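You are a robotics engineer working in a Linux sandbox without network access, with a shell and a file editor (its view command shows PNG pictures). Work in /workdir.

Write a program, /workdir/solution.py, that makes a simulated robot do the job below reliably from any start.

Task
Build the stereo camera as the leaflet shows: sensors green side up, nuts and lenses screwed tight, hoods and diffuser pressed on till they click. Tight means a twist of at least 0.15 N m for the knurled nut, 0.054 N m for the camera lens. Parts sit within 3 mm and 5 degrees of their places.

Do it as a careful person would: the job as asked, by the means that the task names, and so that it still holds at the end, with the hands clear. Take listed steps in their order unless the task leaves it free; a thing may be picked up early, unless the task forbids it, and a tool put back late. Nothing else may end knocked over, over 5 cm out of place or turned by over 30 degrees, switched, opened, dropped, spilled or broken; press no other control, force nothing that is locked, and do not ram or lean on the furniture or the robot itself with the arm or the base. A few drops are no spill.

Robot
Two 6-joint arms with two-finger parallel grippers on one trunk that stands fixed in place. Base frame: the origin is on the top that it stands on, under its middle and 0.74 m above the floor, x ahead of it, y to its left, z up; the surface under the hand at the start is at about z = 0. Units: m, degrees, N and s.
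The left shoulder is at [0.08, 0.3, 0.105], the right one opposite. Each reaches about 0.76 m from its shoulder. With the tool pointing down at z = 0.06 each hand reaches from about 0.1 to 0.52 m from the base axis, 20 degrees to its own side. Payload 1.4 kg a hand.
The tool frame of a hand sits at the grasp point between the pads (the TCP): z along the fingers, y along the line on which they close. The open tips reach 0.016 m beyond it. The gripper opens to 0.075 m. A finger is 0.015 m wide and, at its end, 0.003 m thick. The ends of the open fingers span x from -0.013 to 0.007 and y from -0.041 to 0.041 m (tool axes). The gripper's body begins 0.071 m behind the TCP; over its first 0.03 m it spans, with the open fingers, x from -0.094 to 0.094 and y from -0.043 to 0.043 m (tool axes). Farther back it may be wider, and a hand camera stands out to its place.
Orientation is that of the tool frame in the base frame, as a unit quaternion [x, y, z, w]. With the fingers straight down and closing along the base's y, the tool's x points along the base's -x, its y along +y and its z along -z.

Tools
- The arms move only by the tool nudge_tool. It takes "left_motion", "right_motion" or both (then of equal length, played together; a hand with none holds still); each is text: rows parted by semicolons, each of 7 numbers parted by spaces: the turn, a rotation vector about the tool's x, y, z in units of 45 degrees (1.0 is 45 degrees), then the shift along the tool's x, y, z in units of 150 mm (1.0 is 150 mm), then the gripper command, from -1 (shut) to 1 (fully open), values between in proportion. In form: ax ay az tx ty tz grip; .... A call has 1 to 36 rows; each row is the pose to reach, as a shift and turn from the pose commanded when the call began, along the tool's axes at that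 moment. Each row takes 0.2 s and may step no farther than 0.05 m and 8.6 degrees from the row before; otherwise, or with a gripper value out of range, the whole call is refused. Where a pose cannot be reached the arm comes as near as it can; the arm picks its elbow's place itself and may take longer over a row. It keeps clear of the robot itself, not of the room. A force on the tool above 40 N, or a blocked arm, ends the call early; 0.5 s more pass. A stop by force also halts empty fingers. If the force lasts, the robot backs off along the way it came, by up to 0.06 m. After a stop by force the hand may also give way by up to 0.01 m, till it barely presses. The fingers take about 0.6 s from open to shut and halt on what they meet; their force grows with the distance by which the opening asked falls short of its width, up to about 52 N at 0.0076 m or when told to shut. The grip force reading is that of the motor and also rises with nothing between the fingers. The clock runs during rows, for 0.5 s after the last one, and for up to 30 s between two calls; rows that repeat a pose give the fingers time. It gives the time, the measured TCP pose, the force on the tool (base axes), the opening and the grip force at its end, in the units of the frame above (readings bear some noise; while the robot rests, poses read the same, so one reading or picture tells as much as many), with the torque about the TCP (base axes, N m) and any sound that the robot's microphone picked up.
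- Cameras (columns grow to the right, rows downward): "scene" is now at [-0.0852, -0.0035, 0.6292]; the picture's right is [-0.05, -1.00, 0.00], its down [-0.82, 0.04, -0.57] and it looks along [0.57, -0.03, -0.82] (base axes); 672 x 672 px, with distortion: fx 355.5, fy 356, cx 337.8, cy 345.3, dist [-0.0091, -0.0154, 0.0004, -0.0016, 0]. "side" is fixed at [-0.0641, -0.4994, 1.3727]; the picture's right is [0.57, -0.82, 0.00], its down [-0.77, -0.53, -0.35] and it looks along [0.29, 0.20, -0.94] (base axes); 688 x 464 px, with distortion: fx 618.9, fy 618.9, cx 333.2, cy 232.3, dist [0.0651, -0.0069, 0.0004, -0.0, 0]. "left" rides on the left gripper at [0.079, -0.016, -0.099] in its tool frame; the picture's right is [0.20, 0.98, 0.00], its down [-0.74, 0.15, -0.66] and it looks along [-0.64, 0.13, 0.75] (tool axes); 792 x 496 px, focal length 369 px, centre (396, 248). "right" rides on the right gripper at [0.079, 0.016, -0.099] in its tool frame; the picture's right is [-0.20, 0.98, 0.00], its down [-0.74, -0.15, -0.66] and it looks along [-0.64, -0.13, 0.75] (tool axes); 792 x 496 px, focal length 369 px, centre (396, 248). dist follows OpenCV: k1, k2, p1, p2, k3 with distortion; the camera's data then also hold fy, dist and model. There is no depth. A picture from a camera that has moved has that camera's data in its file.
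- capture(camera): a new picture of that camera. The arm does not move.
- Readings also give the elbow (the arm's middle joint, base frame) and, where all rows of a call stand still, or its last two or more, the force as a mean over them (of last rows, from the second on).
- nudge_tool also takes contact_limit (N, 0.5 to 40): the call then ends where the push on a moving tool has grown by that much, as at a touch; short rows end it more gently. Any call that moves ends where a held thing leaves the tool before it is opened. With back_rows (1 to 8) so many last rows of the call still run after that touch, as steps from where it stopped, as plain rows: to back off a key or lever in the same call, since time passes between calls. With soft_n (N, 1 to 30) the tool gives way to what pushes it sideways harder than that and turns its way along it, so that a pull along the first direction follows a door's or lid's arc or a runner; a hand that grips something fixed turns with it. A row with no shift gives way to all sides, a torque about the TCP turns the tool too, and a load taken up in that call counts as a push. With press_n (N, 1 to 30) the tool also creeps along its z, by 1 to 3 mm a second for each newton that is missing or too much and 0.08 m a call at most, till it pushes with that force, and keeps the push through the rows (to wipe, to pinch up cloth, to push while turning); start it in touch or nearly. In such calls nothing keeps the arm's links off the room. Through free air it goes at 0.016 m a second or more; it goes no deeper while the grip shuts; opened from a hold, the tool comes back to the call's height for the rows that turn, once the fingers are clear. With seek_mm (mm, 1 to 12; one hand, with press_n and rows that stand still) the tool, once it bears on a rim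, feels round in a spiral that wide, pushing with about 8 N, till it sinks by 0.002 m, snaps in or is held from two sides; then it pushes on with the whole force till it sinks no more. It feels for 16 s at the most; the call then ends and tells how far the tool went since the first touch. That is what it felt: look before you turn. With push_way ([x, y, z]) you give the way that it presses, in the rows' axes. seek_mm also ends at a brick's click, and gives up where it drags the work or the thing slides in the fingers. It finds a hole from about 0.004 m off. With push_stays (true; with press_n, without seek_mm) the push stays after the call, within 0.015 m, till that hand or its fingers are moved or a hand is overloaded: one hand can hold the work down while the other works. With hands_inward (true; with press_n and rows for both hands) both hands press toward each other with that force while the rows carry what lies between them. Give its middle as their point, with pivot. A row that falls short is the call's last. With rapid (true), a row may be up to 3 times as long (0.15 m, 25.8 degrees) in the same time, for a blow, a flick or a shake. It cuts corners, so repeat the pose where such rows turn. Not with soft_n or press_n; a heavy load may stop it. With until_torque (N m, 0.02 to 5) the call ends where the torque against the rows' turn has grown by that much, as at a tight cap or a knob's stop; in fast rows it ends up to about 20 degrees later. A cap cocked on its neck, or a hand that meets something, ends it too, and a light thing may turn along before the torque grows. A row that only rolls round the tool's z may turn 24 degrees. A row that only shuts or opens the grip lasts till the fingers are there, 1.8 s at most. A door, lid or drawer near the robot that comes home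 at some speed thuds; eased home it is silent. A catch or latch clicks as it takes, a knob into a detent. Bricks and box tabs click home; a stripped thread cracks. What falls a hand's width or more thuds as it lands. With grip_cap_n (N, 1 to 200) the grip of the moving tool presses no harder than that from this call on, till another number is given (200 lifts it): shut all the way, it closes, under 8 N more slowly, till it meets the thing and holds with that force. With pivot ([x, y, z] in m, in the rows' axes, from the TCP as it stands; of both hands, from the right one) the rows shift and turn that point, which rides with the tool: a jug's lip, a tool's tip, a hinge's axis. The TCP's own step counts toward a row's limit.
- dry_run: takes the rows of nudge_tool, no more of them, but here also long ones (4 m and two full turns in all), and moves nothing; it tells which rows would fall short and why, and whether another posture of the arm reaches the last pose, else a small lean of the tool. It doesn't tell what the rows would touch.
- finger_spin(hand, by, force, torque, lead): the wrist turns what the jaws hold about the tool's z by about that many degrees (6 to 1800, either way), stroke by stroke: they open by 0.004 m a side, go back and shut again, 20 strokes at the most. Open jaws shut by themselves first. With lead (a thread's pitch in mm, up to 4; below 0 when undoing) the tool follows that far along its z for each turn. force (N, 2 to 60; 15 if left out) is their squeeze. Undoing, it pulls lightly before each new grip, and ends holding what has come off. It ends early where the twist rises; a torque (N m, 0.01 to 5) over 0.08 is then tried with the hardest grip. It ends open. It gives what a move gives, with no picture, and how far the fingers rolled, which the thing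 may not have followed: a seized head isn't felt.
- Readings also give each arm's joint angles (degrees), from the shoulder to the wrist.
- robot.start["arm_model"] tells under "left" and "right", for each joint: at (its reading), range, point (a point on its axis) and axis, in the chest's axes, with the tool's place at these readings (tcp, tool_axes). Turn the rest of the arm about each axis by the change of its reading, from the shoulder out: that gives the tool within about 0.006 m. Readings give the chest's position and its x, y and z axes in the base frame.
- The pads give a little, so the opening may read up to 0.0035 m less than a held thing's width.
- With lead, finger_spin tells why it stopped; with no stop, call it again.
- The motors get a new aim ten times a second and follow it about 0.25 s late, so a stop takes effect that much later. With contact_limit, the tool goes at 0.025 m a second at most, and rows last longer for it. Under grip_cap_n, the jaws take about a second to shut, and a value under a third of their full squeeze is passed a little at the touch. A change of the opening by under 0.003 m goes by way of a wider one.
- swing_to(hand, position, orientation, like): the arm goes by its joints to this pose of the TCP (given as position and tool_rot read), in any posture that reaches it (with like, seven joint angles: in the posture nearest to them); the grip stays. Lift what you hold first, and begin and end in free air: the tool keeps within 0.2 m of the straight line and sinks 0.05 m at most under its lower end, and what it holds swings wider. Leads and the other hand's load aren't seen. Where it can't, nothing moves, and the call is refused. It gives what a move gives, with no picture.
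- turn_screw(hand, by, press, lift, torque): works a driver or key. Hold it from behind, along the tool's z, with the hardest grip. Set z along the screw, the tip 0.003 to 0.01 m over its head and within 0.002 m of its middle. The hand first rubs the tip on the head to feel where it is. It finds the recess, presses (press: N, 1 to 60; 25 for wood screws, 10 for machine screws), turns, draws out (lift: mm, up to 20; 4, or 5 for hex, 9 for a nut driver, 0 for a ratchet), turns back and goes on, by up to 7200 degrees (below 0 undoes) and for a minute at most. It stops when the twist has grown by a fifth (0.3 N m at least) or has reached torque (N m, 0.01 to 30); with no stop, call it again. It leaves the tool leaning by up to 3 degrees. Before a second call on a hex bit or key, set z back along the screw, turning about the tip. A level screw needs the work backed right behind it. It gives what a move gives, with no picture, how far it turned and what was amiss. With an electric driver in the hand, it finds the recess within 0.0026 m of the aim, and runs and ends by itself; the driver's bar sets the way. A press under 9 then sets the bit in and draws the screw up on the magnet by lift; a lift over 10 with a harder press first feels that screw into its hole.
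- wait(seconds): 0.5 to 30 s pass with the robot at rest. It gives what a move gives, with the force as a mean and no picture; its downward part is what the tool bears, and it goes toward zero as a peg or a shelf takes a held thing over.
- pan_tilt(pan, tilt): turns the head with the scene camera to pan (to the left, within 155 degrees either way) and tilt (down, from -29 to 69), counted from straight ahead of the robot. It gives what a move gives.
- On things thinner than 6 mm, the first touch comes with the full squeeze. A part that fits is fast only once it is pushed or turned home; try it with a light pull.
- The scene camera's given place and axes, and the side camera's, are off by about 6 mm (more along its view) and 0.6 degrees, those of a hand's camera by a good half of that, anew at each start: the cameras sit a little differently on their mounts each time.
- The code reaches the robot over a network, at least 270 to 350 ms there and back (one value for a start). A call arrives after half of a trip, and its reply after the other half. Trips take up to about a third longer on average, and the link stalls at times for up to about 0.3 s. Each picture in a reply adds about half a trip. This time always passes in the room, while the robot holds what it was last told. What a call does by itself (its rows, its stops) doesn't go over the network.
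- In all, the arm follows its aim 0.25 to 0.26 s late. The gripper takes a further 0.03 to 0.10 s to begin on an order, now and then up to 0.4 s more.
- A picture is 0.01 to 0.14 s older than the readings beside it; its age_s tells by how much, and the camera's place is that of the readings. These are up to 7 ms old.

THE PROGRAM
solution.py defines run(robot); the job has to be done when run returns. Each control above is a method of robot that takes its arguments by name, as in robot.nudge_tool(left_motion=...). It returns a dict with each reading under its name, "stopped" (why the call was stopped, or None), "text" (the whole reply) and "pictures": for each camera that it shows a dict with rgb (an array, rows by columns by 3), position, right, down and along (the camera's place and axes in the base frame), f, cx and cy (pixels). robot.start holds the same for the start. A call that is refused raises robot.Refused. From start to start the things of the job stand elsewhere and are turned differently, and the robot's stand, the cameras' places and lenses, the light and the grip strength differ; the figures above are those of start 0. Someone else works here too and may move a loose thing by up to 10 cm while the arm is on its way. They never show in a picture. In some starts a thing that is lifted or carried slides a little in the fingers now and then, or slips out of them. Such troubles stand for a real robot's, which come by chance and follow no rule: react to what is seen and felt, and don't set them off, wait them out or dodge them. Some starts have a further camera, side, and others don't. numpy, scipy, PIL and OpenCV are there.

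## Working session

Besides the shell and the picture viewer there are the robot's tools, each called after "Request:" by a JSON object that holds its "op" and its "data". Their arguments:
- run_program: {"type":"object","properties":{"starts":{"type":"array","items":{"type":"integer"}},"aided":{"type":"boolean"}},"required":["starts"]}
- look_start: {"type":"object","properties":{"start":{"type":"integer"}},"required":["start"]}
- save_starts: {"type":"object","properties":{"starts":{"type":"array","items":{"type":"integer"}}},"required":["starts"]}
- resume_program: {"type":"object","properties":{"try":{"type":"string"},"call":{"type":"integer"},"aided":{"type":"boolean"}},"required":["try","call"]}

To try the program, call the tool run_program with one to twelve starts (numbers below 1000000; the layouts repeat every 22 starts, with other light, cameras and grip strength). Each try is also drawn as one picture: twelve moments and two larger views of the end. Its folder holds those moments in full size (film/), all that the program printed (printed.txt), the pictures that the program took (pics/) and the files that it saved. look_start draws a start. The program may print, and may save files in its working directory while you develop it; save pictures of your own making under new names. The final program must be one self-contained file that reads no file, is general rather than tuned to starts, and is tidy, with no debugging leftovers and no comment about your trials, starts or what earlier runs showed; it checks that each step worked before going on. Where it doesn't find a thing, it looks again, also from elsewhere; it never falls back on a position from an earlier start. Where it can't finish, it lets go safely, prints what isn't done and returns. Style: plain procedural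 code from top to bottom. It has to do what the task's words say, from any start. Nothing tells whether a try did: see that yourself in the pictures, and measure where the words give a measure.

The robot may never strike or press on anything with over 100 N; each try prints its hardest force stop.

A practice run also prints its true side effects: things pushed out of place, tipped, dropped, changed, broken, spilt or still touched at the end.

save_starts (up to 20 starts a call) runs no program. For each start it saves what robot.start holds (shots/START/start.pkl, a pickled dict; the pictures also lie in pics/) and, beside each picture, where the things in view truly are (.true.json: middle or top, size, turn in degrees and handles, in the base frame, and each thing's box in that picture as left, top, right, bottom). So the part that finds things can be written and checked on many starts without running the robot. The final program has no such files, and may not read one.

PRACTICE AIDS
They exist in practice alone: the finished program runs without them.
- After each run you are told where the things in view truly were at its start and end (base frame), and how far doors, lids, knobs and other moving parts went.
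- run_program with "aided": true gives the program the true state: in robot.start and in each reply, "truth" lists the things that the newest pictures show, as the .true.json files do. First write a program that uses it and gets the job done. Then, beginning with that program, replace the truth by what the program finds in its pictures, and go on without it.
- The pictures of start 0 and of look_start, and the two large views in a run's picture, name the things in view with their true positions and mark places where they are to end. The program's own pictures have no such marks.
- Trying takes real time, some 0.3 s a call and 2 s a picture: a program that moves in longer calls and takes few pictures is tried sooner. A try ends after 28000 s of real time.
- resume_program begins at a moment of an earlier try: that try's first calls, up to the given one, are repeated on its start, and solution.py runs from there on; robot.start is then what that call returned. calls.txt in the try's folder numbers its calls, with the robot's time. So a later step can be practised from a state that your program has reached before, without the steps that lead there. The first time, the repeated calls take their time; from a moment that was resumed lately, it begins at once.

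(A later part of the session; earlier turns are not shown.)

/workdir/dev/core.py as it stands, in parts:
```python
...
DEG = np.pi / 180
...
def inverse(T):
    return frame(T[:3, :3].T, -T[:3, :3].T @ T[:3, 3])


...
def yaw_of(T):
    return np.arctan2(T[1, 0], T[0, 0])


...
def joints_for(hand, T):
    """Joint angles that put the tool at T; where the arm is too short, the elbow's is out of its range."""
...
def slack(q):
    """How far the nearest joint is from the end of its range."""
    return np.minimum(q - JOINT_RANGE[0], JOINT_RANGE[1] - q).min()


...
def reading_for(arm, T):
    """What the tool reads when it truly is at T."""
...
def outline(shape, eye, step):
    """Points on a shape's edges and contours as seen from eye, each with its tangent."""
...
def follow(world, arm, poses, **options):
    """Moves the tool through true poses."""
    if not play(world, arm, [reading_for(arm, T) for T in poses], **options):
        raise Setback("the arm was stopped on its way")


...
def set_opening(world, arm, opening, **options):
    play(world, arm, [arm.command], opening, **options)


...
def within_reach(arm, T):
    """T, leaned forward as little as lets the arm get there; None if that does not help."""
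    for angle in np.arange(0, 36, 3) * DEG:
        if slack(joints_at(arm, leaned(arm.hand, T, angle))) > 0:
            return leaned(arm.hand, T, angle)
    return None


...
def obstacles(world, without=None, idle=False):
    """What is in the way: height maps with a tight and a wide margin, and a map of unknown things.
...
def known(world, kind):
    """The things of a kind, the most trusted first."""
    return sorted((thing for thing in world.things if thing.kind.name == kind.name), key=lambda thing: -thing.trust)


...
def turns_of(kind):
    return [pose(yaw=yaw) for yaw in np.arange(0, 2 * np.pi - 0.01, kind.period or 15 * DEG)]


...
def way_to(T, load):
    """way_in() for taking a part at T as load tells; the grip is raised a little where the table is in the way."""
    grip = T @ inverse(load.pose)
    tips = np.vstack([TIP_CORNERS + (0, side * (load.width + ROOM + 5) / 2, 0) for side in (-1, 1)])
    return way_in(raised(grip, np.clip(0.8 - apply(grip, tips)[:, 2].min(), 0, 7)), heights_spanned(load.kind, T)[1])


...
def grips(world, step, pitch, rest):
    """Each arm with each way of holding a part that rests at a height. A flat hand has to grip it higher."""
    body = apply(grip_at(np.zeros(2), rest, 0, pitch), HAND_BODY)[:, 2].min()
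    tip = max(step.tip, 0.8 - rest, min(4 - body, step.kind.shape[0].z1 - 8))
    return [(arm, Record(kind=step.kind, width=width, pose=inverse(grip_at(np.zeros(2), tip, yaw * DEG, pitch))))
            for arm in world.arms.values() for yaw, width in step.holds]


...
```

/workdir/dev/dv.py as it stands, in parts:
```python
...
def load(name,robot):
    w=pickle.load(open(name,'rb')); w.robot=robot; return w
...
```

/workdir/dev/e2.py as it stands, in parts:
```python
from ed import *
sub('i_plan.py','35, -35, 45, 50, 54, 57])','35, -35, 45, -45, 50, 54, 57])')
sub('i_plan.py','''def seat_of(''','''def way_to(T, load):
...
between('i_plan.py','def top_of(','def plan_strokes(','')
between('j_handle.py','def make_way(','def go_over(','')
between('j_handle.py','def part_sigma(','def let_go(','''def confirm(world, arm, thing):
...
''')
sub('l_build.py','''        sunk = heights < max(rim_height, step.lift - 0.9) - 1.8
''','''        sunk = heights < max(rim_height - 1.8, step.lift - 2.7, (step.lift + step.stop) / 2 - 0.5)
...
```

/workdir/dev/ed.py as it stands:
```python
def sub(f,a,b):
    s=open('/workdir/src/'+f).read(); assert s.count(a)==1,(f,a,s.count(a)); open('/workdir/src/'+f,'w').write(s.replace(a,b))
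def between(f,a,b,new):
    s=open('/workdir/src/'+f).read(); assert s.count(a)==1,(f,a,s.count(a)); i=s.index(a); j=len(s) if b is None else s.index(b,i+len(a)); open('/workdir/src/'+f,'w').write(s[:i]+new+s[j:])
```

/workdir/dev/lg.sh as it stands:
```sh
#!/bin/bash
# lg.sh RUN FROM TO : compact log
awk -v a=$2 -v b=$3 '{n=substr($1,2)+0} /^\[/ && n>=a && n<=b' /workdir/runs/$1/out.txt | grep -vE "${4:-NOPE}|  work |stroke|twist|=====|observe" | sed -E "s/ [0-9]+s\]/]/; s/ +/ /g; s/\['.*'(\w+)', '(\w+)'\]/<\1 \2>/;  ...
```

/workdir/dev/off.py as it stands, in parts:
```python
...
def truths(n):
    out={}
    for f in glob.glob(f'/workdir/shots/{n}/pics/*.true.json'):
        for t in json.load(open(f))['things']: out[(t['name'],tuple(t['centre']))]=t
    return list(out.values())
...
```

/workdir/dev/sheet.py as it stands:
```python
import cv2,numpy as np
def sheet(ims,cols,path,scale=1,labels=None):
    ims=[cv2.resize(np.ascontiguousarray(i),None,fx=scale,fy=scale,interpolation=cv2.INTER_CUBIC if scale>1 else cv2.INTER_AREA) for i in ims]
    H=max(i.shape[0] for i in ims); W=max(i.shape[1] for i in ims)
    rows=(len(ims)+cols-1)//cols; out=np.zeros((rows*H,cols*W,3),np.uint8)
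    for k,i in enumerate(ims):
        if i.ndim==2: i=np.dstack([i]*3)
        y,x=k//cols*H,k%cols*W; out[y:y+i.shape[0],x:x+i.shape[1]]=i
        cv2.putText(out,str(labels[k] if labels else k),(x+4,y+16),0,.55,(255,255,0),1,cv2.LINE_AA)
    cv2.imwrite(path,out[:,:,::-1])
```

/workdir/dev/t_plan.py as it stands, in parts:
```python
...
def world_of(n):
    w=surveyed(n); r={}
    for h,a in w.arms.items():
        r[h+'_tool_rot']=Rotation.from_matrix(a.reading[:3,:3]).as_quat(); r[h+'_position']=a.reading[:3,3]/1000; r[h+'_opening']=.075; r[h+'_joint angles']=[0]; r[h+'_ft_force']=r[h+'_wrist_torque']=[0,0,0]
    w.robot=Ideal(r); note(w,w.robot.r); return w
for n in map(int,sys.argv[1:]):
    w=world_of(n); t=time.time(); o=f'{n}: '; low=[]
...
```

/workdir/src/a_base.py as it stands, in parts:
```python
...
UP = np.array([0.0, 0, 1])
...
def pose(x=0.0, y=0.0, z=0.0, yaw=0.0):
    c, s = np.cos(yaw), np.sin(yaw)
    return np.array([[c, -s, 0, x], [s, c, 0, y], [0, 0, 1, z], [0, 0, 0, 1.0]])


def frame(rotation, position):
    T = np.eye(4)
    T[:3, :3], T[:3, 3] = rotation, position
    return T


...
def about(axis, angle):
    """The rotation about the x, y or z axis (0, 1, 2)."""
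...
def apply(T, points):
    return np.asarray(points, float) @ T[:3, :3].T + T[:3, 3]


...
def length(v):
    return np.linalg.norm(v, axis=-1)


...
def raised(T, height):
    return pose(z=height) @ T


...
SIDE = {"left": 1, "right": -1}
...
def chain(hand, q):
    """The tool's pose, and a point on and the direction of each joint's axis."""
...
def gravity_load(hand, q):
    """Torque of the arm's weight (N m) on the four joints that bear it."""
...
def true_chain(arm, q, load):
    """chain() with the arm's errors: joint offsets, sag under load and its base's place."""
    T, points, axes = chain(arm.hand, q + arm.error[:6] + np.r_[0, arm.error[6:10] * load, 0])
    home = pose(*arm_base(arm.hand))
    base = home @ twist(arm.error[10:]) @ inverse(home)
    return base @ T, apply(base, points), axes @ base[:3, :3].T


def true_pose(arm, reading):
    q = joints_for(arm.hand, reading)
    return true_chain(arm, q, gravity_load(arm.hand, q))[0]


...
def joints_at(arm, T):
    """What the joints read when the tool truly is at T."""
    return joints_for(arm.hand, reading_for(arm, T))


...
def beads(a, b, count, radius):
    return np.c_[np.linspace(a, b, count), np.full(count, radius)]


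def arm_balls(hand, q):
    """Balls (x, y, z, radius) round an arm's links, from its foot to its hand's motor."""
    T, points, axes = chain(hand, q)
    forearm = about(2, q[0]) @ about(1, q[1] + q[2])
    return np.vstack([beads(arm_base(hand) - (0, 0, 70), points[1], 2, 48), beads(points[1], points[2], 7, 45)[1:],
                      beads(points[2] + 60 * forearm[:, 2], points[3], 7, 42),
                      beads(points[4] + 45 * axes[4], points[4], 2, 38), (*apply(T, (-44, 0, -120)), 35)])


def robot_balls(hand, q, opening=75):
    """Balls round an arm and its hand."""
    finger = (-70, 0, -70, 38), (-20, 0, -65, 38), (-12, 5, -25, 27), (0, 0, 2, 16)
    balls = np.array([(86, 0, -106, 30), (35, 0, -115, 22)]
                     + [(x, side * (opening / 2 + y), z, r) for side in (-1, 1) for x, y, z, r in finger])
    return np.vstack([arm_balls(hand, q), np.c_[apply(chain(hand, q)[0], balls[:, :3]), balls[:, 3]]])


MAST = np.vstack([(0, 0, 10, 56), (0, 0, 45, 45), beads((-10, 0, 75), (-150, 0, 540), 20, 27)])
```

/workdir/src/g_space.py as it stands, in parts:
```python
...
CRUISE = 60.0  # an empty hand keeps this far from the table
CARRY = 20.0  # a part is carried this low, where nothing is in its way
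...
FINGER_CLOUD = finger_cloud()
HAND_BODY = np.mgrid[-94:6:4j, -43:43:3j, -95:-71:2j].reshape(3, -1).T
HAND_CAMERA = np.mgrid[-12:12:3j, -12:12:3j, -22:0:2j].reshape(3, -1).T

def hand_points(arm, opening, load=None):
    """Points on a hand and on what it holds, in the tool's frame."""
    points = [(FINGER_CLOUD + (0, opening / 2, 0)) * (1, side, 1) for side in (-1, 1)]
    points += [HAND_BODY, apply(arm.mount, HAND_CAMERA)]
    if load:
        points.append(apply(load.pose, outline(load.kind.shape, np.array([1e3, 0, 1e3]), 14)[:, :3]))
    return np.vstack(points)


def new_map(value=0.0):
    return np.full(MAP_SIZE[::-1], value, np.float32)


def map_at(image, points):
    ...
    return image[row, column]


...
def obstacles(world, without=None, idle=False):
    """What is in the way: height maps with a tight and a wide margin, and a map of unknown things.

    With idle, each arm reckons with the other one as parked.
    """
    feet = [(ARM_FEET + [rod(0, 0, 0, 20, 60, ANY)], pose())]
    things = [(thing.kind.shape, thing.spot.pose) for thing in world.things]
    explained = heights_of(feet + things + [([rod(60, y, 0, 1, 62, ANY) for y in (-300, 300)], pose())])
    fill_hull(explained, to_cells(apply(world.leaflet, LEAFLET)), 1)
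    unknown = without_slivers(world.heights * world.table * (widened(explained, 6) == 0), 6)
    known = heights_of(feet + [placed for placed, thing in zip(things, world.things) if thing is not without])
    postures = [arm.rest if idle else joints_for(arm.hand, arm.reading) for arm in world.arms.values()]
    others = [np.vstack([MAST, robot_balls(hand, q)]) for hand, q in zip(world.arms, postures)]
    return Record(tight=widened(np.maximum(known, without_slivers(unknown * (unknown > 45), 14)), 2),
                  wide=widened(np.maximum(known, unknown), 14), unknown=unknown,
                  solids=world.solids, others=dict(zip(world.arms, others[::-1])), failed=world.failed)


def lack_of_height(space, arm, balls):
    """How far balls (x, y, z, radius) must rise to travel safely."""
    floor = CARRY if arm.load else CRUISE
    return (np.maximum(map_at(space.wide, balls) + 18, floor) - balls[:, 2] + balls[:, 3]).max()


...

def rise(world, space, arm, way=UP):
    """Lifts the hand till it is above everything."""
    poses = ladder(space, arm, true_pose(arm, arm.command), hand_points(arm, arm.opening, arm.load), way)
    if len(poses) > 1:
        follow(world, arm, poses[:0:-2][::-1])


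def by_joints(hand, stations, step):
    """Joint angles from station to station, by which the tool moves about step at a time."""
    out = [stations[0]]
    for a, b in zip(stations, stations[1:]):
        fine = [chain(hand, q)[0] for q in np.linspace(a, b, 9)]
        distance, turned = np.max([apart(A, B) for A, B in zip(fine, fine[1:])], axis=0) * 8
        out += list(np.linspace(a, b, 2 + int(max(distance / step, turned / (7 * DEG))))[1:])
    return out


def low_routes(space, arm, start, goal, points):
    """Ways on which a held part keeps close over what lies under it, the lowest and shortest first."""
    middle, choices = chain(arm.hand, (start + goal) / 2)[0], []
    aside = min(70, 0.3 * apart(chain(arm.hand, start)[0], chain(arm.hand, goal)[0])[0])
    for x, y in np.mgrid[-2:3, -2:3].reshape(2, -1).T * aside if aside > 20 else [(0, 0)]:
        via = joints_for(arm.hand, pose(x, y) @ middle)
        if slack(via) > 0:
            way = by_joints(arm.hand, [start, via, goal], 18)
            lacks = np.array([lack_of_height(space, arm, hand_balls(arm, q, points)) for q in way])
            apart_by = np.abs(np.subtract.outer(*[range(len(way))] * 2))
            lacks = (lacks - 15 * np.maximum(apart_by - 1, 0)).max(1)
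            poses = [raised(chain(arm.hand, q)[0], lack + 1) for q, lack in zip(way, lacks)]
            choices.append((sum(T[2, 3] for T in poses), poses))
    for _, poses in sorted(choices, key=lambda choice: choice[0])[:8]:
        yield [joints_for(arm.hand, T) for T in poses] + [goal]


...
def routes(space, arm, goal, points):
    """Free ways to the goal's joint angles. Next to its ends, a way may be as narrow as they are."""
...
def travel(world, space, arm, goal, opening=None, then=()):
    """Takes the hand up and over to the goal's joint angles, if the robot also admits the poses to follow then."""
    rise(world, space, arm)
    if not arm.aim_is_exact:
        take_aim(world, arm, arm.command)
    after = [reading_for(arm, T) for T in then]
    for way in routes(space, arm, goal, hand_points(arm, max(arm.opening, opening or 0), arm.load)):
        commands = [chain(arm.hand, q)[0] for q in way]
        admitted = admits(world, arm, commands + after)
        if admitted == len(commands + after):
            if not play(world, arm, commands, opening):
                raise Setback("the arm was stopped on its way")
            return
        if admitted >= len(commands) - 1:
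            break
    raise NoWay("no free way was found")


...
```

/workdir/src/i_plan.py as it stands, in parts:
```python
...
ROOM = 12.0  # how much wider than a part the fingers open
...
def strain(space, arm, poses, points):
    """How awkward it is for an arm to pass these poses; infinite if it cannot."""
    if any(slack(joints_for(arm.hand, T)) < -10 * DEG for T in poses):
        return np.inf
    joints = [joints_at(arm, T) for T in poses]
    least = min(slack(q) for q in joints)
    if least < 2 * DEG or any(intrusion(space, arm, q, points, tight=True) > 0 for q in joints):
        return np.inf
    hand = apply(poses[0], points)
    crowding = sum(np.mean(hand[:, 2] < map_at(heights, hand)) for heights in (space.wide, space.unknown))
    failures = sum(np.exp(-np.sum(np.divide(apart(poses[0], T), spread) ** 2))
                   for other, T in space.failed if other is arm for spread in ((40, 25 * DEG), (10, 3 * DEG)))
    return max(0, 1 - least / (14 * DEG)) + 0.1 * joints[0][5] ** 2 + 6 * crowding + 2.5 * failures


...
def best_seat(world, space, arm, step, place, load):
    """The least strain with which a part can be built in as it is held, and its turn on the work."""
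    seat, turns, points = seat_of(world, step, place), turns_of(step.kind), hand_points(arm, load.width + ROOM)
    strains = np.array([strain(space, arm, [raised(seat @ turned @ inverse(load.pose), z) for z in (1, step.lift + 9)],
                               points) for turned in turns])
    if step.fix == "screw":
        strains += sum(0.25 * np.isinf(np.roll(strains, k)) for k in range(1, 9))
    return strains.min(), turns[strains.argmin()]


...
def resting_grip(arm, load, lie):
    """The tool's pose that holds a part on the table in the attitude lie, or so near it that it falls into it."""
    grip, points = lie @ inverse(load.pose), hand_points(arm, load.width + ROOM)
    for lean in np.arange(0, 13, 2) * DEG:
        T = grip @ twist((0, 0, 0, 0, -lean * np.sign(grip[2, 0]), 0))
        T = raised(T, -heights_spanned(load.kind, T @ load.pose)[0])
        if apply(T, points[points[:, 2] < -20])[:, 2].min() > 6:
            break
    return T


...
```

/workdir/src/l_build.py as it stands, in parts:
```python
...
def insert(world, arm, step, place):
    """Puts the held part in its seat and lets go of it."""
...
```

```bash
cd /workdir; dev/lg.sh 037_start105 330 400 'lower|lined|load|held' 170; sed -n 355,398p runs/037_start105/calls.txt | awk '{printf "%s:%s:%s ",$1,$2,$3$4}' | cut -c1-1500; ls runs/037_start105/*.gz | tr '\n' ' ' | sed 's/runs.037_start105.//g'; cat dev/t_f.py dev/t_p.py
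```

```text
[333] picked open 19.8 su 0.95 (-0.6 -0.1 -0 -0.2 -0.1 -0.2)
[334] DROP mode 0
[335] MOVED lens holder (339 178 10) tilt 90 from (380 295 12)
[336] SETBACK the part left the fingers <travel play>
[341] stray lens holder (346.7 171.9 10.8) tilt 91 0.89 T(339 178 10)y-149t90 T(313 -42 32)y134t0
[344] holds True 0.92 (345.3 172.2 11.9) tilt 90
[344] plan left pitch 46 q6 -41 w21 cost 11.2 False (331.8 191.8 19) trust 0.89
[347] holds True 0.96 (343.8 169.4 10.9) tilt 90
[347] plan left pitch 46 q6 -40 w21 cost 10.8 False (330.3 189.1 19) trust 0.89
[351] SETBACK the lens holder is not clear from close by <build_in pick>
[360] round nut90:4 nut86:3 lens76:5 diff80@586,-200 proj73:5 spac88:2 hood78@274,-343 spac87:3 plat85:3 plat86:3 hood40@302,-370 lens64:5 hood65:5 nut21@851,-513 hold69@
[360] plan left pitch 51 q6 -40 w21 cost 13.7 False (330.1 189.6 18.4) trust 0.69
[363] gone lens holder (343.8 169.4 10.9) tilt 90 0.69
[363] holds False 0.22 (343.8 169.4 10.9) tilt 90
[363] stray lens holder None T(339 178 10)y-149t90 T(313 -42 32)y134t0
[363] search lens holder
[367] stray lens holder None T(339 178 10)y-149t90 T(313 -42 32)y134t0
[369] MOVED lens holder (346 173 10) tilt 90 from (339 178 10)
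[370] stray lens holder None T(346 173 10)y-146t90 T(313 -42 32)y134t0
[373] stray lens holder None T(346 173 10)y-146t90 T(313 -42 32)y134t0
[376] stray lens holder (214.9 -12 10.1) tilt 30 0.59 T(346 173 10)y-146t90 T(313 -42 32)y134t0
[382] holds False 0.08 (214.9 -12 10.1) tilt 30
[382] stray lens holder (350.6 166.6 10.3) tilt 89 0.87 T(346 173 10)y-146t90 T(313 -42 32)y134t0
[385] holds True 0.77 (352.7 167.5 8.9) tilt 89
[385] plan left pitch 49 q6 -37 w21 cost 14.5 False (337.9 186.8 18.7) trust 0.87
[390] gone lens holder (352.7 167.5 8.9) tilt 89 0.87
[390] holds False 0.00 (352.7 167.5 8.9) tilt 89
[390] stray lens holder None T(346 173 10)y-146t90 T(313 -42 32)y134t0
[390] search lens holder
[393] MOVED lens holder (361 147 10) tilt 90 from (346 173 10)
[393] !! nudge_tool stopped in row 13 (left hand): the force on the tool passed its limit at 42 N (the readings are from after the {}
[393] SETBACK the arm was stopped on its way <look_at travel>
355:587.2:span_tilt 356:587.5:scapture 357:589.7:span_tilt 358:590.0:scapture 359:592.7:span_tilt 360:593.0:scapture 361:600.7:sdry_run 362:605.7:snudge_tool 363:606.0:scapture 364:608.6:snudge_tool 365:609.0:sdry_run 366:612.6:snudge_tool 367:612.9:scapture 368:616.6:sdry_run 369:621.3:snudge_tool 370:621.7:scapture 371:625.0:sdry_run 372:627.8:snudge_tool 373:628.1:scapture 374:632.1:sdry_run 375:636.8:snudge_tool 376:637.1:scapture 377:640.9:sdry_run 378:647.5:snudge_tool 379:648.6:sswing_to 380:648.9:sdry_run 381:655.0:snudge_tool 382:655.3:scapture 383:658.2:sdry_run 384:660.6:snudge_tool 385:661.0:scapture 386:661.9:sdry_run 387:668.4:snudge_tool 388:668.8:sdry_run 389:673.6:snudge_tool 390:674.0:scapture 391:675.9:snudge_tool 392:676.2:sdry_run 393:680.4:snudge_tool 394:681.5:sswing_to 395:681.9:sdry_run 396:686.5:snudge_tool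 397:688.4:span_tilt 398:688.8:scapture 
w1010.pkl.gz w1030.pkl.gz w1038.pkl.gz w1065.pkl.gz w109.pkl.gz w1187.pkl.gz w163.pkl.gz w182.pkl.gz w190.pkl.gz w214.pkl.gz w242.pkl.gz w282.pkl.gz w299.pkl.gz w307.pkl.gz w317.pkl.gz w336.pkl.gz w344.pkl.gz w351.pkl.gz w360.pkl.gz w393.pkl.gz w402.pkl.gz w495.pkl.gz w512.pkl.gz w520.pkl.gz w527.pkl.gz w545.pkl.gz w552.pkl.gz w557.pkl.gz w566.pkl.gz w568.pkl.gz w577.pkl.gz w579.pkl.gz w588.pkl.gz w619.pkl.gz w651.pkl.gz w710.pkl.gz w729.pkl.gz w737.pkl.gz w76.pkl.gz w773.pkl.gz w805.pkl.gz w838.pkl.gz w891.pkl.gz w922.pkl.gz w981.pkl.gz from off import *
ims=[]; F={}
for a in sys.argv[2:]:
    if '_' in a: run=a; F=fits_of(run); continue
    fs=[f for f in F if f['n']==int(a)]
    if not fs: ims.append(cv2.resize(cv2.imread(pic_file(run,int(a)))[:,:,::-1],None,fx=2,fy=2)[200:800,400:1200]); continue
    v=fit_view(run,fs[0]); best={}
    for f in fs:
        k=len(f['shape']),f['shape'][0].a
        if f['su']>best.get(k,{'su':0})['su']: best[k]=f
    print(a,[(f['caller'],round(f['su'],2)) for f in best.values()])
    overlay(v,[(f['shape'],f['T']) for f in best.values()],'/tmp/o'); im=cv2.imread('/tmp/o.png')[:,:,::-1]; ims.append(im if sys.argv[1]=='full' else im[200:800,400:1200])
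sheet(ims,2,'../view/c.png',.55 if sys.argv[1]=='full' else 1)
"""t_p.py RUN n... : sheet of the pictures taken at (or last before) these calls"""
from off import *
ims=[]
for a in sys.argv[1:]:
    if '_' in a: run=a; caps=[json.loads(l)[0] for l in open(f'/workdir/runs/{run}/caps.txt')]; continue
    n=max(c for c in caps if c<=int(a)); im=cv2.imread(pic_file(run,n))[:,:,::-1].copy()
    im=cv2.resize(im,(int(im.shape[1]*420/im.shape[0]),420)); cv2.putText(im,str(n),(5,20),0,.7,(255,255,0),2); ims.append(im)
rows=[[]]
for im in ims:
    if sum(i.shape[1] for i in rows[-1])+im.shape[1]>1700: rows.append([])
    rows[-1].append(im)
rows=[np.hstack(r) for r in rows]; W=max(r.shape[1] for r in rows)
cv2.imwrite('/workdir/view/c.png',np.vstack([np.pad(r,((0,0),(0,W-r.shape[1]),(0,0))) for r in rows])[:,:,::-1])
```

```bash
cd /workdir/dev; python t_p.py 037_start105 347 351 363 367 370 373 376 382 385 390 398
```

```text
(no output)
```

View /workdir/view/c.png

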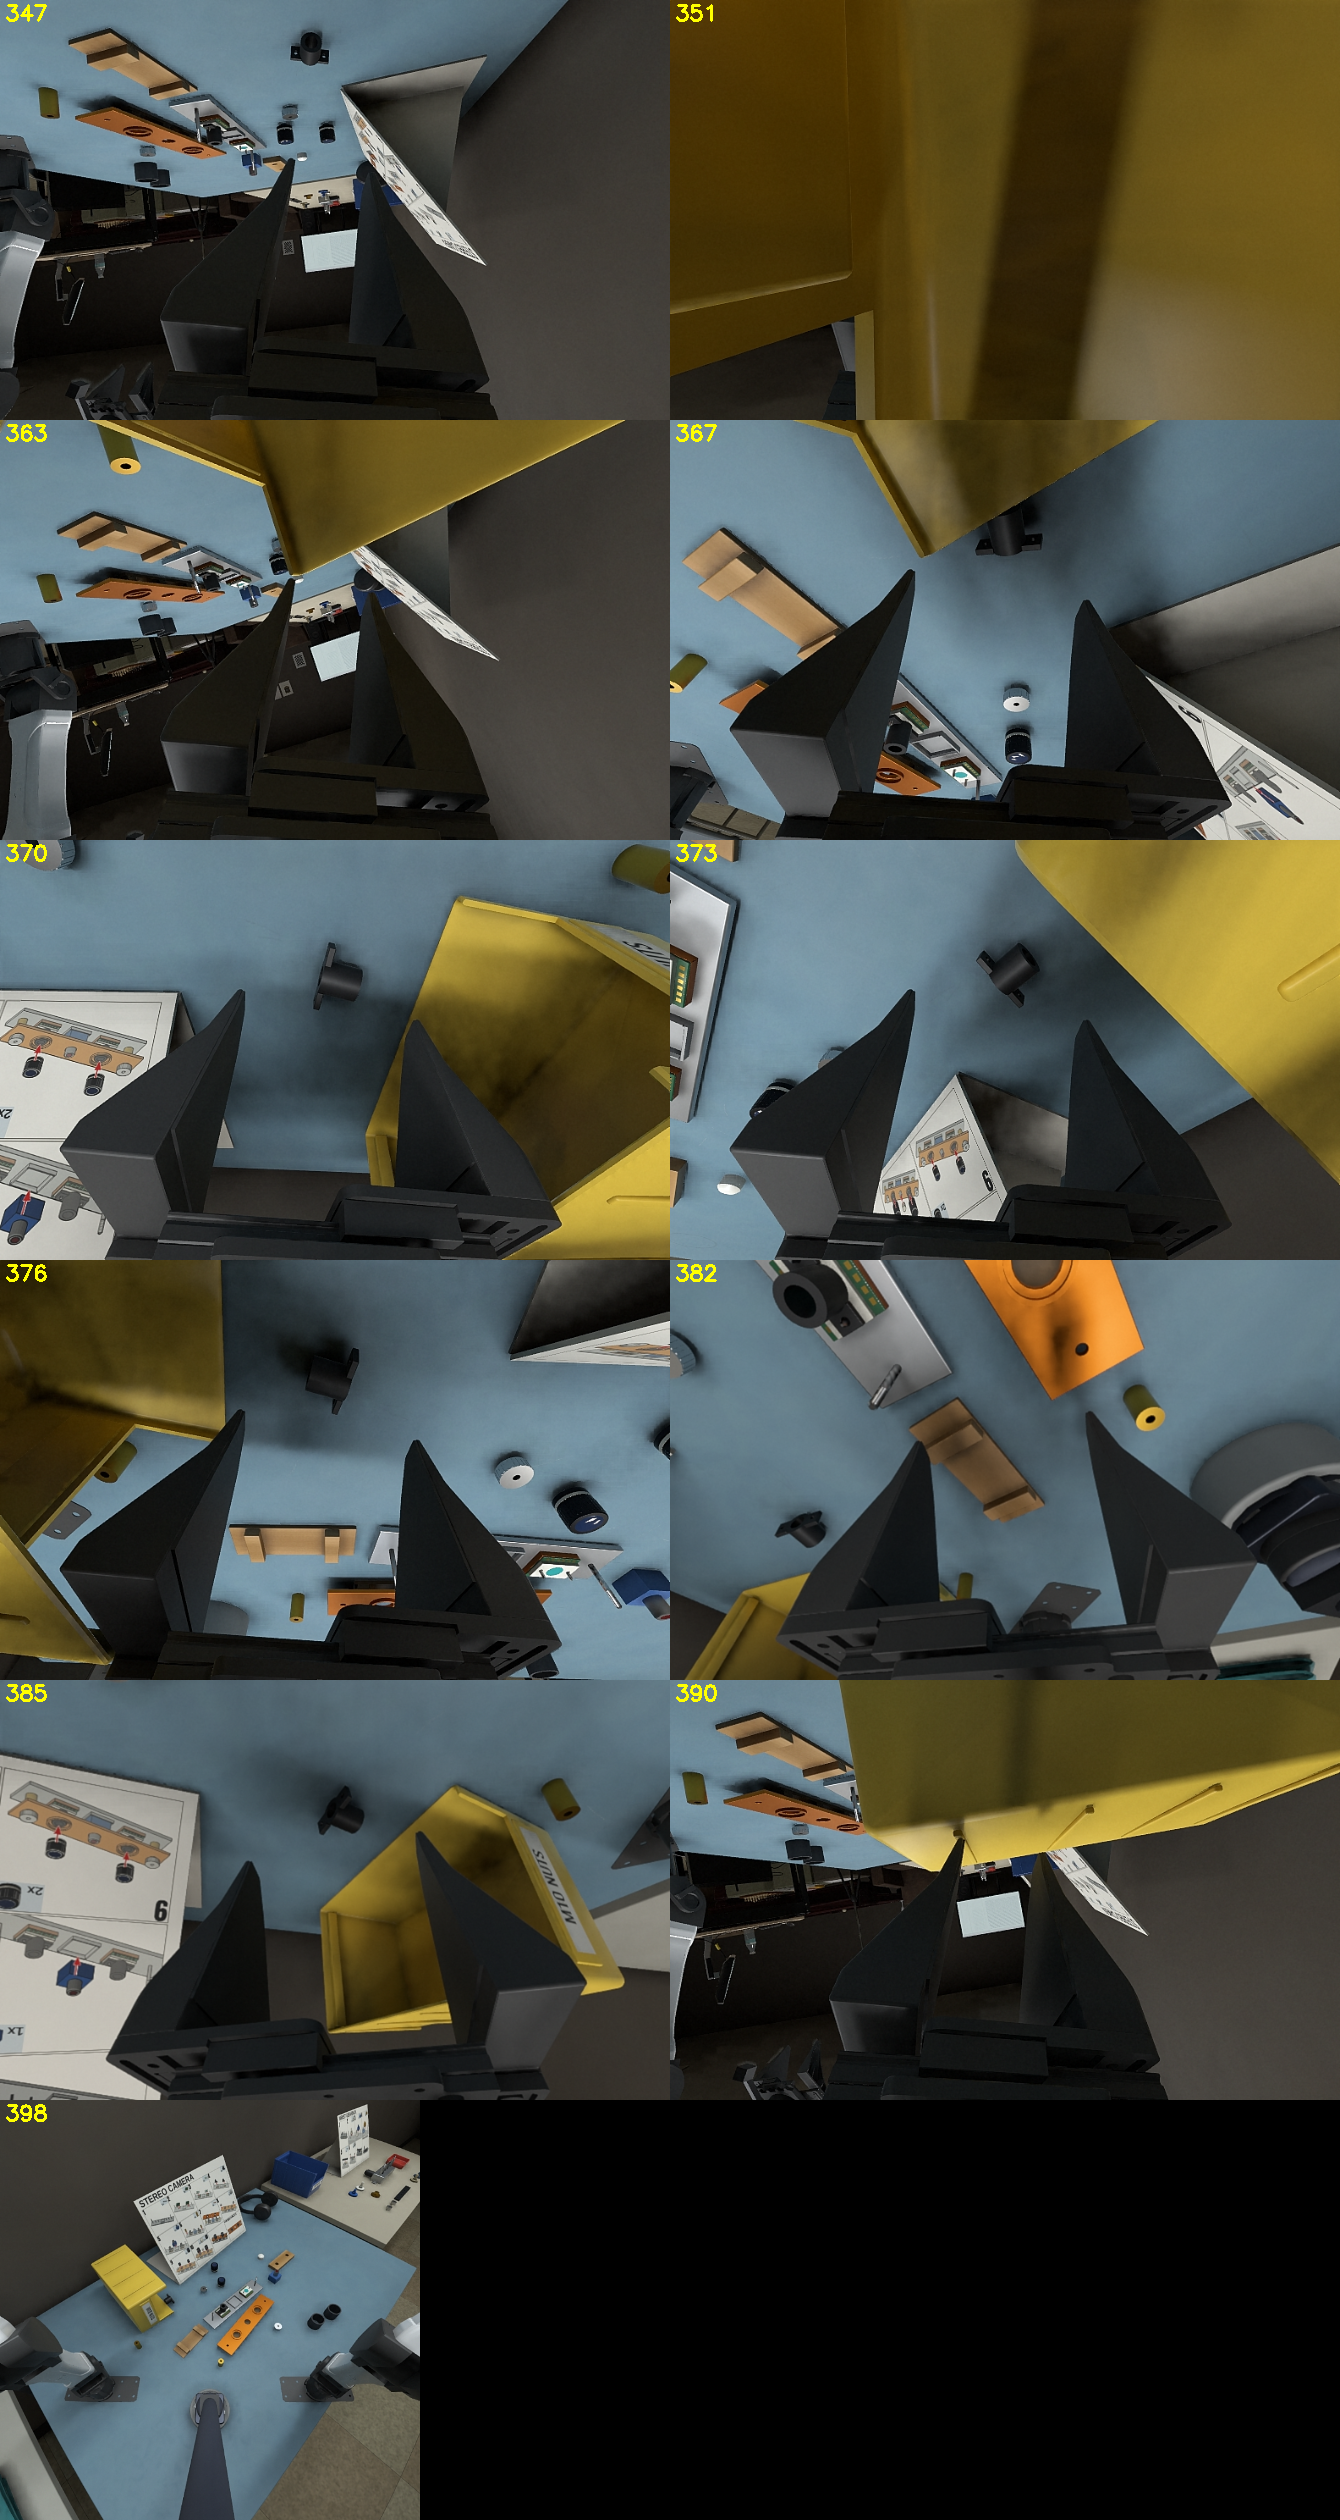

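```bash
cd /workdir; cp -r src src_037; cat > /tmp/e1.py <<'E'
import sys; sys.path.insert(0,'/workdir/dev')
from ed import *
import os; os.chdir('/workdir/src')
s=open('a_base.py').read(); i=s.index('def arm_balls')
s=s[:i]+'''def arm_balls(hand, q):
    """Balls (x, y, z, radius) round an arm's links, from its shoulder to its hand's motor."""
    T, points, axes = chain(hand, q)
    forearm = about(2, q[0]) @ about(1, q[1] + q[2])
    return np.vstack([beads(points[1], points[2], 7, 42), beads(points[2] + 60 * forearm[:, 2], points[3], 7, 44),
                      beads(points[4] + 45 * axes[4], points[4], 2, 38), (*apply(T, (-44, 0, -120)), 35)])


def hand_balls(hand, opening):
    """Balls round a hand, in the tool's frame, that the robot keeps clear of itself."""
    finger = (-72, 8, -71, 31), (2, 21, -67, 15), (5, 11, -25, 11), (-32, 6, -25, 17), (-2, -1, 7, 15)
    return np.array([(86, -18 * SIDE[hand], -117, 19), (84, -22 * SIDE[hand], -97, 9)]
                    + [(x, side * (opening / 2 + y), z, r) for side in (-1, 1) for x, y, z, r in finger])


def robot_balls(hand, q, on_hand):
    """The balls of an arm that the robot keeps clear of itself, with those given on its hand at their end."""
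    T, points, axes = chain(hand, q)
    return np.vstack([arm_balls(hand, q), (*points[4] + 61 * axes[4], 38), (*points[4], 45),
                      np.c_[apply(T, on_hand[:, :3]), on_hand[:, 3]]])


TRUNK = np.vstack([(0, 0, 26, 48), beads((2, 0, 74), (-176, 0, 540), 24, 23),
                   *[beads((60, y - 72, 35), (60, y + 72, 35), 8, 37.5) for y in (-300, 300)],
                   *[beads((60, y, 20), (60, y, 71), 3, 44.5) for y in (-300, 300)]])
'''
open('a_base.py','w').write(s)
f='g_space.py'
between(f,'def hand_points','def new_map','''def hull_of(arm, opening, load=None):
    """Points on a hand and on what it holds, and the balls that are to be kept off the robot, in the tool's frame."""
    points = [(FINGER_CLOUD + (0, opening / 2, 0)) * (1, side, 1) for side in (-1, 1)]
    held = apply(load.pose, outline(load.kind.shape, np.array([1e3, 0, 1e3]), 14)[:, :3]) if load else np.zeros((0, 3))
    return Record(points=np.vstack([*points, HAND_BODY, apply(arm.mount, HAND_CAMERA), held]),
                  balls=np.vstack([hand_balls(arm.hand, opening), np.c_[held, np.zeros(len(held))][::3]]))


''')
sub(f,"others = [np.vstack([MAST, robot_balls(hand, q)]) for hand, q in zip(world.arms, postures)]","others = [np.vstack([TRUNK, robot_balls(hand, q, hand_balls(hand, 75))]) for hand, q in zip(world.arms, postures)]")
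between(f,'def lack_of_height','def by_joints','''def in_room(arm, q, hull):
    """Balls (x, y, z, radius) round an arm and its hand at these readings, from the middle of the upper arm on."""
    points = apply(true_chain(arm, q, gravity_load(arm.hand, q))[0], hull.points)
    return np.vstack([arm_balls(arm.hand, q)[3:], np.c_[points, np.zeros(len(points))]])


def lack_of_height(space, arm, balls):
    """How far each of these balls must rise to travel safely."""
    floor = CARRY if arm.load else CRUISE
    return np.maximum(map_at(space.wide, balls) + 18, floor) - balls[:, 2] + balls[:, 3]


def depths_in(space, arm, balls, tight=False):
    """How deep each of these balls reaches into the room's things, with a tight or a wide margin round them."""
    depths = [(5 if tight else 18) + balls[:, 3] - (balls[:, :3] @ faces[:, :3].T + faces[:, 3]).max(1)
              for faces in space.solids]
    if tight:
        return np.max([*depths, map_at(space.tight, balls) - 0.5 - balls[:, 2] + balls[:, 3]], axis=0)
    return np.max([*depths, lack_of_height(space, arm, balls)], axis=0)


def leeway(space, arm, q, hull):
    """How much nearer to itself the robot lets the arm come than it is at these readings."""
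    balls = robot_balls(arm.hand, q, hull.balls)
    return min((length(some[:, None, :3] - others[:, :3]) - some[:, 3:] - others[:, 3]).min()
               for some, others in ((balls[4:], space.others[arm.hand]), (balls[-len(hull.balls):], balls[:7])))


def intrusion(space, arm, q, hull, tight=False):
    """How deep the arm at these readings reaches into anything."""
    return max(depths_in(space, arm, in_room(arm, q, hull), tight).max(),
               (-2 if tight else 10) - leeway(space, arm, q, hull))


def ladder(space, arm, T, hull, way=UP):
    """Poses from T out till the hand is above everything: along a way where that is free, and else straight up."""
    def rung(T):
        U = within_reach(arm, T)
        return None if U is None else Record(aim=T, pose=U, balls=in_room(arm, joints_at(arm, U), hull)[7:])

    rungs, last = [], rung(T)
    while last and len(rungs) < 40:
        rungs.append(last)
        if lack_of_height(space, arm, last.balls).max() <= 0:
            break
        bearable, last = np.maximum(depths_in(space, arm, last.balls), 0), rung(pose(*5 * way) @ last.aim)
        if way[2] < 0.999 and (last is None or (depths_in(space, arm, last.balls) > bearable).any()):
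            last = rung(raised(rungs[-1].aim, 5)) or last
    return [one.pose for one in rungs]


def rise(world, space, arm, way=UP):
    """Lifts the hand till it is above everything."""
    poses = ladder(space, arm, true_pose(arm, arm.command), hull_of(arm, arm.opening, arm.load), way)
    if len(poses) > 1:
        follow(world, arm, poses[:0:-2][::-1])


''')
sub(f,"lacks = np.array([lack_of_height(space, arm, hand_balls(arm, q, points)) for q in way])","lacks = np.array([lack_of_height(space, arm, in_room(arm, q, hull)[7:]).max() for q in way])")
import re
for f in ('g_space.py','h_survey.py','hb_stray.py','i_plan.py','j_handle.py','l_build.py'):
    s=open(f).read(); head=''
    if f=='g_space.py': i=s.index('def rise'); head,s=s[:i],s[i:]
    s=s.replace('hand_points(','hull_of('); s=re.sub(r'(?<![\w.])points\b(?!\[| on)','hull',s); open(f,'w').write(head+s)
E
python /tmp/e1.py; cd src; diff -r ../src_037 . | grep '^>' | grep -n 'hull' | cut -c1-150 | tail -42
```

```text
18:> def hull_of(arm, opening, load=None):
24:> def in_room(arm, q, hull):
26:>     points = apply(true_chain(arm, q, gravity_load(arm.hand, q))[0], hull.points)
39:> def leeway(space, arm, q, hull):
41:>     balls = robot_balls(arm.hand, q, hull.balls)
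43:>                for some, others in ((balls[4:], space.others[arm.hand]), (balls[-len(hull.balls):], balls[:7])))
46:> def intrusion(space, arm, q, hull, tight=False):
48:>     return max(depths_in(space, arm, in_room(arm, q, hull), tight).max(),
49:>                (-2 if tight else 10) - leeway(space, arm, q, hull))
52:> def ladder(space, arm, T, hull, way=UP):
56:>         return None if U is None else Record(aim=T, pose=U, balls=in_room(arm, joints_at(arm, U), hull)[7:])
66:>     poses = ladder(space, arm, true_pose(arm, arm.command), hull_of(arm, arm.opening, arm.load), way)
67:> def low_routes(space, arm, start, goal, hull):
68:>             lacks = np.array([lack_of_height(space, arm, in_room(arm, q, hull)[7:]).max() for q in way])
69:> def routes(space, arm, goal, hull):
70:>     ends = np.maximum([intrusion(space, arm, q, hull) for q in (start, goal)], 0)
71:>     for ways in (low_routes(space, arm, start, goal, hull) if arm.load else [], high_routes(arm.hand, start, goal)):
72:>             depths = np.array([intrusion(space, arm, q, hull) for q in way])
73:>     for way in routes(space, arm, goal, hull_of(arm, max(arm.opening, opening or 0), arm.load)):
74:>     space, hull = obstacles(world), hull_of(arm, 75)
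75:>     arm.rest = min(postures, key=lambda q: max(0, intrusion(space, arm, q, hull)))
76:>     random, hull, choices = np.random.default_rng(len(taken)), hull_of(arm, 75), []
77:>         if slack(q) > 0 and intrusion(space, arm, q, hull) <= (0 if world.surveyed else -12):
78:>     space, hull, choices = obstacles(world), hull_of(arm, 75), []
79:>         if slack(q) > 0 and intrusion(space, arm, q, hull) <= 0:
80:> def strain(space, arm, poses, hull):
81:>     if least < 2 * DEG or any(intrusion(space, arm, q, hull, tight=True) > 0 for q in joints):
82:>     hand = apply(poses[0], hull)
83:>     seat, turns, hull = seat_of(world, step, place), turns_of(step.kind), hull_of(arm, load.width + ROOM)
84:>                                hull) for turned in turns])
85:>     hull, plans = hull_of(arm, load.width + ROOM), []
86:>         effort = strain(space, arm, poses, hull) if abs(poses[0][2, 1]) < 0.6 else np.inf
87:>     grip, hull = lie @ inverse(load.pose), hull_of(arm, load.width + ROOM)
88:>     hull, top = hull_of(arm, load.width + ROOM), heights_spanned(load.kind, lie)[1]
89:>         strains = [strain(space, arm, poses, hull) for poses in ways]
90:>             hull = hull_of(arm, load.width + ROOM)
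91:>             free = [strain(space, arm, [T, raised(T, 12)], hull) < 3 for T in poses]
92:>     down = ladder(space, arm, poses[-1], hull_of(arm, opening or arm.opening, arm.load), way)[::-1]
93:>                         key=lambda T: strain(space, arm, [T], hull_of(arm, arm.opening)))
94:>     space, hull = obstacles(world), hull_of(arm, arm.load.width + ROOM)
95:>         if strain(space, arm, [T], hull) == np.inf:
```

```bash
cd /workdir; cat > /tmp/e2.py <<'E'
import sys; sys.path.insert(0,'/workdir/dev')
from ed import *
import os; os.chdir('/workdir/src')
f='i_plan.py'
sub(f,"    hand = apply(poses[0], hull)\n","    hand = apply(poses[0], hull.points)\n")
sub(f,"    return max(0, 1 - least / (14 * DEG)) + 0.1 * joints[0][5] ** 2 + 6 * crowding + 2.5 * failures",
"""    limits = max(0, 1 - least / (14 * DEG)) + max(0, 1.5 - leeway(space, arm, joints[0], hull) / 6)
    return limits + 0.1 * joints[0][5] ** 2 + 6 * crowding + 2.5 * failures""")
sub(f,"grip, hull = lie @ inverse(load.pose), hull_of(arm, load.width + ROOM)","grip, points = lie @ inverse(load.pose), hull_of(arm, load.width + ROOM).points")
sub(f,"apply(T, points[points[:, 2] < -20])","apply(T, points[points[:, 2] < -20])") if 'points[points' in open(f).read() else None
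f='g_space.py'
sub(f,"""    after = [reading_for(arm, T) for T in then]
    for way in routes(space, arm, goal, hull_of(arm, max(arm.opening, opening or 0), arm.load)):""","""    if opening and abs(opening - arm.opening) > 2:
        set_opening(world, arm, opening)
    after = [reading_for(arm, T) for T in then]
    for way in routes(space, arm, goal, hull_of(arm, arm.opening, arm.load)):""")
E
python /tmp/e2.py; grep -n 'points\[' src/i_plan.py; python dev/build.py; for d in runs/*_start*; do if grep -q surveyed $d/out.txt 2>/dev/null; then s=${d##*start}; echo "$((s%22)) $(basename $d)"; fi; done | sort -n -k1,1 -k2,2 | awk '{a[$1]=a[$1]" "$2} END{for(k in a) print k,a[k]}' | sort -n | sed 's/_start/:/g'
```

```text
145:        if apply(T, points[points[:, 2] < -20])[:, 2].min() > 6:
0  028:22 032:22 033:110 037:110
1  027:1 028:23 032:23 033:111 037:111
5  026:5 032:27
8  027:8
9  026:9
12  027:12 032:34 033:100 037:100
13  033:101 037:101
14  027:14 033:102 037:102
15  027:15 033:103 037:103
16  027:16 033:104 037:104
17  027:17 033:105 037:105
18  033:106 037:106
19  027:19 033:107 037:107
20  027:20 037:108
21  027:21 033:109 037:109
```

```bash
cd /workdir/dev; sed -i 's/if len(sys.argv)>1: pass//' t_plan.py; python - <<'E'
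import re
s=open('t_plan.py').read()
s=s.replace("for n in map(int,sys.argv[1:]):","for n in map(int,sys.argv[1:]) if __name__=='__main__' else []:")
open('t_plan.py','w').write(s)
E
cat > t_hard.py <<'E'
from t_plan import *
n=int(sys.argv[1]); w=world_of(n); step=[s for s in STEPS if s.kind.name.endswith(sys.argv[2])][0]
x,y=map(float,sys.argv[3:5]); thing=min(known(w,step.kind),key=lambda t:length(t.spot.pose[:2,3]-(x,y))); print(thing.spot.pose[:3,3],yaw_of(thing.spot.pose)/DEG)
sp=obstacles(w,thing,idle=True); res=[]
for pitch in range(-38,59,3):
  for arm,load in grips(w,step,pitch*DEG,thing.spot.pose[2,3]):
    hull=hull_of(arm,load.width+ROOM)
    for k,tu in enumerate(turns_of(step.kind)):
      for dx in (0,-9,9) if step.kind.period else (0,):
        l=Record(**vars(load)); G_=inverse(load.pose); l.pose=inverse(pose(*dx*G_[:2,0]/length(G_[:2,0]))@G_)
        poses=way_to(thing.spot.pose@tu,l); 
        if min(slack(joints_for(arm.hand,T)) for T in poses)<-10*DEG: continue
        qs=[joints_at(arm,T) for T in poses]
        res.append((min(slack(q) for q in qs)/DEG,min(leeway(sp,arm,q,hull) for q in qs),-max(depths_in(sp,arm,in_room(arm,q,hull),True).max() for q in qs),SIDE[arm.hand],pitch,load.width,k,dx,*qs[0]/DEG))
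R=np.array(res); m=np.min([R[:,0]*1.5,R[:,1],np.where(R[:,2]>0,99,R[:,2])],0); np.set_printoptions(precision=0); print('slack leeway room side pitch w turn dx q')
print(R[np.argsort(-m)[:12]].round().astype(int)); i=R[:,7]==0; print(R[i][np.argsort(-m[i])[:6]].round().astype(int))
E
python t_hard.py 107 board 83 -166; python t_hard.py 111 board 151 337
```

```text
[  83.54 -167.42    0.  ] 18.976778968779797
slack leeway room side pitch w turn dx q
[[ 21  13   2  -1 -29  36   0  -9  51   9  43 -28  16 -31]
 [ 20  13   2  -1 -32  36   0  -9  50  12  42 -27  17 -29]
 [ 22  12   2  -1 -26  36   0  -9  52   6  45 -30  15 -32]
 [ 24  11   2  -1 -23  36   0  -9  53   3  46 -31  13 -34]
 [ 25   9   2  -1 -20  36   0  -9  54   0  48 -32  12 -36]
 [ 26   8   1  -1 -17  36   0  -9  56  -3  49 -33  11 -38]
 [ 27   7   1  -1 -14  36   0  -9  57  -6  50 -34   9 -39]
 [ 28   5   1  -1 -11  36   0  -9  59  -9  51 -35   8 -41]
 [ 25   5   1  -1 -14  40   0  -9  94   0  44 -32  -3  12]
 [ 28   4   1  -1  -8  36   0  -9  61 -13  52 -35   6 -43]
 [ 24   3   1  -1 -17  40   0   0  94   2  44 -31  -3  12]
 [ 25   3   2   1 -32  36   0  -9 -72  45 -13 -34 -30  91]]
[[ 24   3   1  -1 -17  40   0   0  94   2  44 -31  -3  12]
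 [ 25   0   1  -1 -14  40   0   0  94  -2  45 -32  -3  13]
 [ 19   6  -1  -1 -35  36   0   0  51  14  43 -26  18 -29]
 [ 20   7  -1  -1 -32  36   0   0  52  11  44 -28  17 -30]
 [ 22   5  -2  -1 -29  36   0   0  52   7  45 -29  16 -32]
 [ 17   6  -2  -1 -38  36   0   0  50  17  41 -25  19 -27]]
[150.11 337.76   0.  ] 91.2637290665466
slack leeway room side pitch w turn dx q
[[ 21   8   1   1 -17  36   0  -9  56 -10  55 -28 -12  38]
 [ 22   4   1   1 -14  36   0  -9  54 -13  56 -29 -10  40]
 [ 20   2   0   1 -23  36   0   9  55  -7  55 -27 -15  38]
 [ 21   2   1   1 -17  36   0   0  54 -12  56 -28 -12  40]
 [ 22   1   1   1 -11  36   0  -9  52 -16  57 -29  -9  42]
 [ 20  -1   2   1 -20  36   0   9  54 -10  56 -28 -14  40]
 [ 20   5  -1   1 -20  36   0   0  55  -8  55 -28 -13  38]
 [ 21  -1   1   1 -14  36   0   0  52 -15  57 -29 -11  42]
 [ 22  -2   1   1  -8  36   0  -9  50 -19  58 -29  -7  45]
 [ 19   5  -3   1 -26  36   0   9  57  -4  54 -26 -16  36]
 [ 17  -3   2   1 -23  40   1  -9  12   6  43 -24   2  -6]
 [ 15  -1  -3   1 -26  40   1  -9  11   9  42 -22   2  -6]]
[[ 21   2   1   1 -17  36   0   0  54 -12  56 -28 -12  40]
 [ 20   5  -1   1 -20  36   0   0  55  -8  55 -28 -13  38]
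 [ 21  -1   1   1 -14  36   0   0  52 -15  57 -29 -11  42]
 [ 20   8  -4   1 -23  36   0   0  57  -5  54 -27 -15  36]
 [ 22  -4   1   1 -11  36   0   0  50 -18  58 -29  -9  44]
 [ 16  -6  -3   1 -26  40   1   0  12   8  44 -23   2  -6]]
```

```bash
cd /workdir/dev; python t_hard.py 9 projector 500 0 2>&1 | head -8; python - <<'E'
from off import *
for t in truths(9): print(t['name'],np.round(np.array(t['centre'])*1000),t.get('yaw'))
E
python t_p.py 026_start9 20 24 28 32 36 40 44 48 52 56 60 64 >/dev/null 2>&1; ls ../shots/9/pics ../shots/31/pics
```

```text
[557.4  117.77   0.  ] 4.326006197409766
slack leeway room side pitch w turn dx q
[[ 41 128 -31   1  31  34   0  -9 -22  45 -23 -50  13  20]
 [ 34 127 -32   1  28  34   0  -9 -22  48 -30 -44  11  20]
 [ 46 128 -32   1  34  34   0  -9 -23  42 -18 -56  14  19]
 [ 27 127 -32   1  25  34   0  -9 -22  51 -37 -37  10  20]
 [ 17 126 -32   1  22  34   0  -9 -21  56 -46 -30   9  20]
 [  0 124 -32   1  19  34   0  -9 -21  62 -58 -21   7  20]
camera back plate [453.  -9.  27.] -5.0
sensor board [117. 213.   4.] 100.0
light filter [125. -53.  16.] 29.0
lens holder [440.  69.  12.] 8.0
brass spacer [147.  51.  15.] 163.0
sensor board [ 68. 139.   4.] 139.0
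light filter [190. -17.  16.] 29.0
lens holder [ 347. -246.   12.] 4.0
brass spacer [213. 125.  15.] -158.0
blue projector [554. 119.  23.] 5.0
orange front plate [ 430. -105.   19.] 0.0
knurled nut [256.  12.   8.] -96.0
camera lens [ 512. -206.   17.] -180.0
lens hood [ 726. -182.   18.] -43.0
knurled nut [ 458. -253.    8.] 147.0
camera lens [605. -94.  17.] -50.0
../shots/31/pics:
000_left.json
000_left.png
000_left.true.json
000_right.json
000_right.png
000_right.true.json
000_scene.json
000_scene.png
000_scene.true.json
000_side.json
000_side.png
000_side.true.json

../shots/9/pics:
000_left.json
000_left.png
000_left.true.json
000_right.json
000_right.png
000_right.true.json
000_scene.json
000_scene.png
000_scene.true.json
000_side.json
000_side.png
000_side.true.json
```

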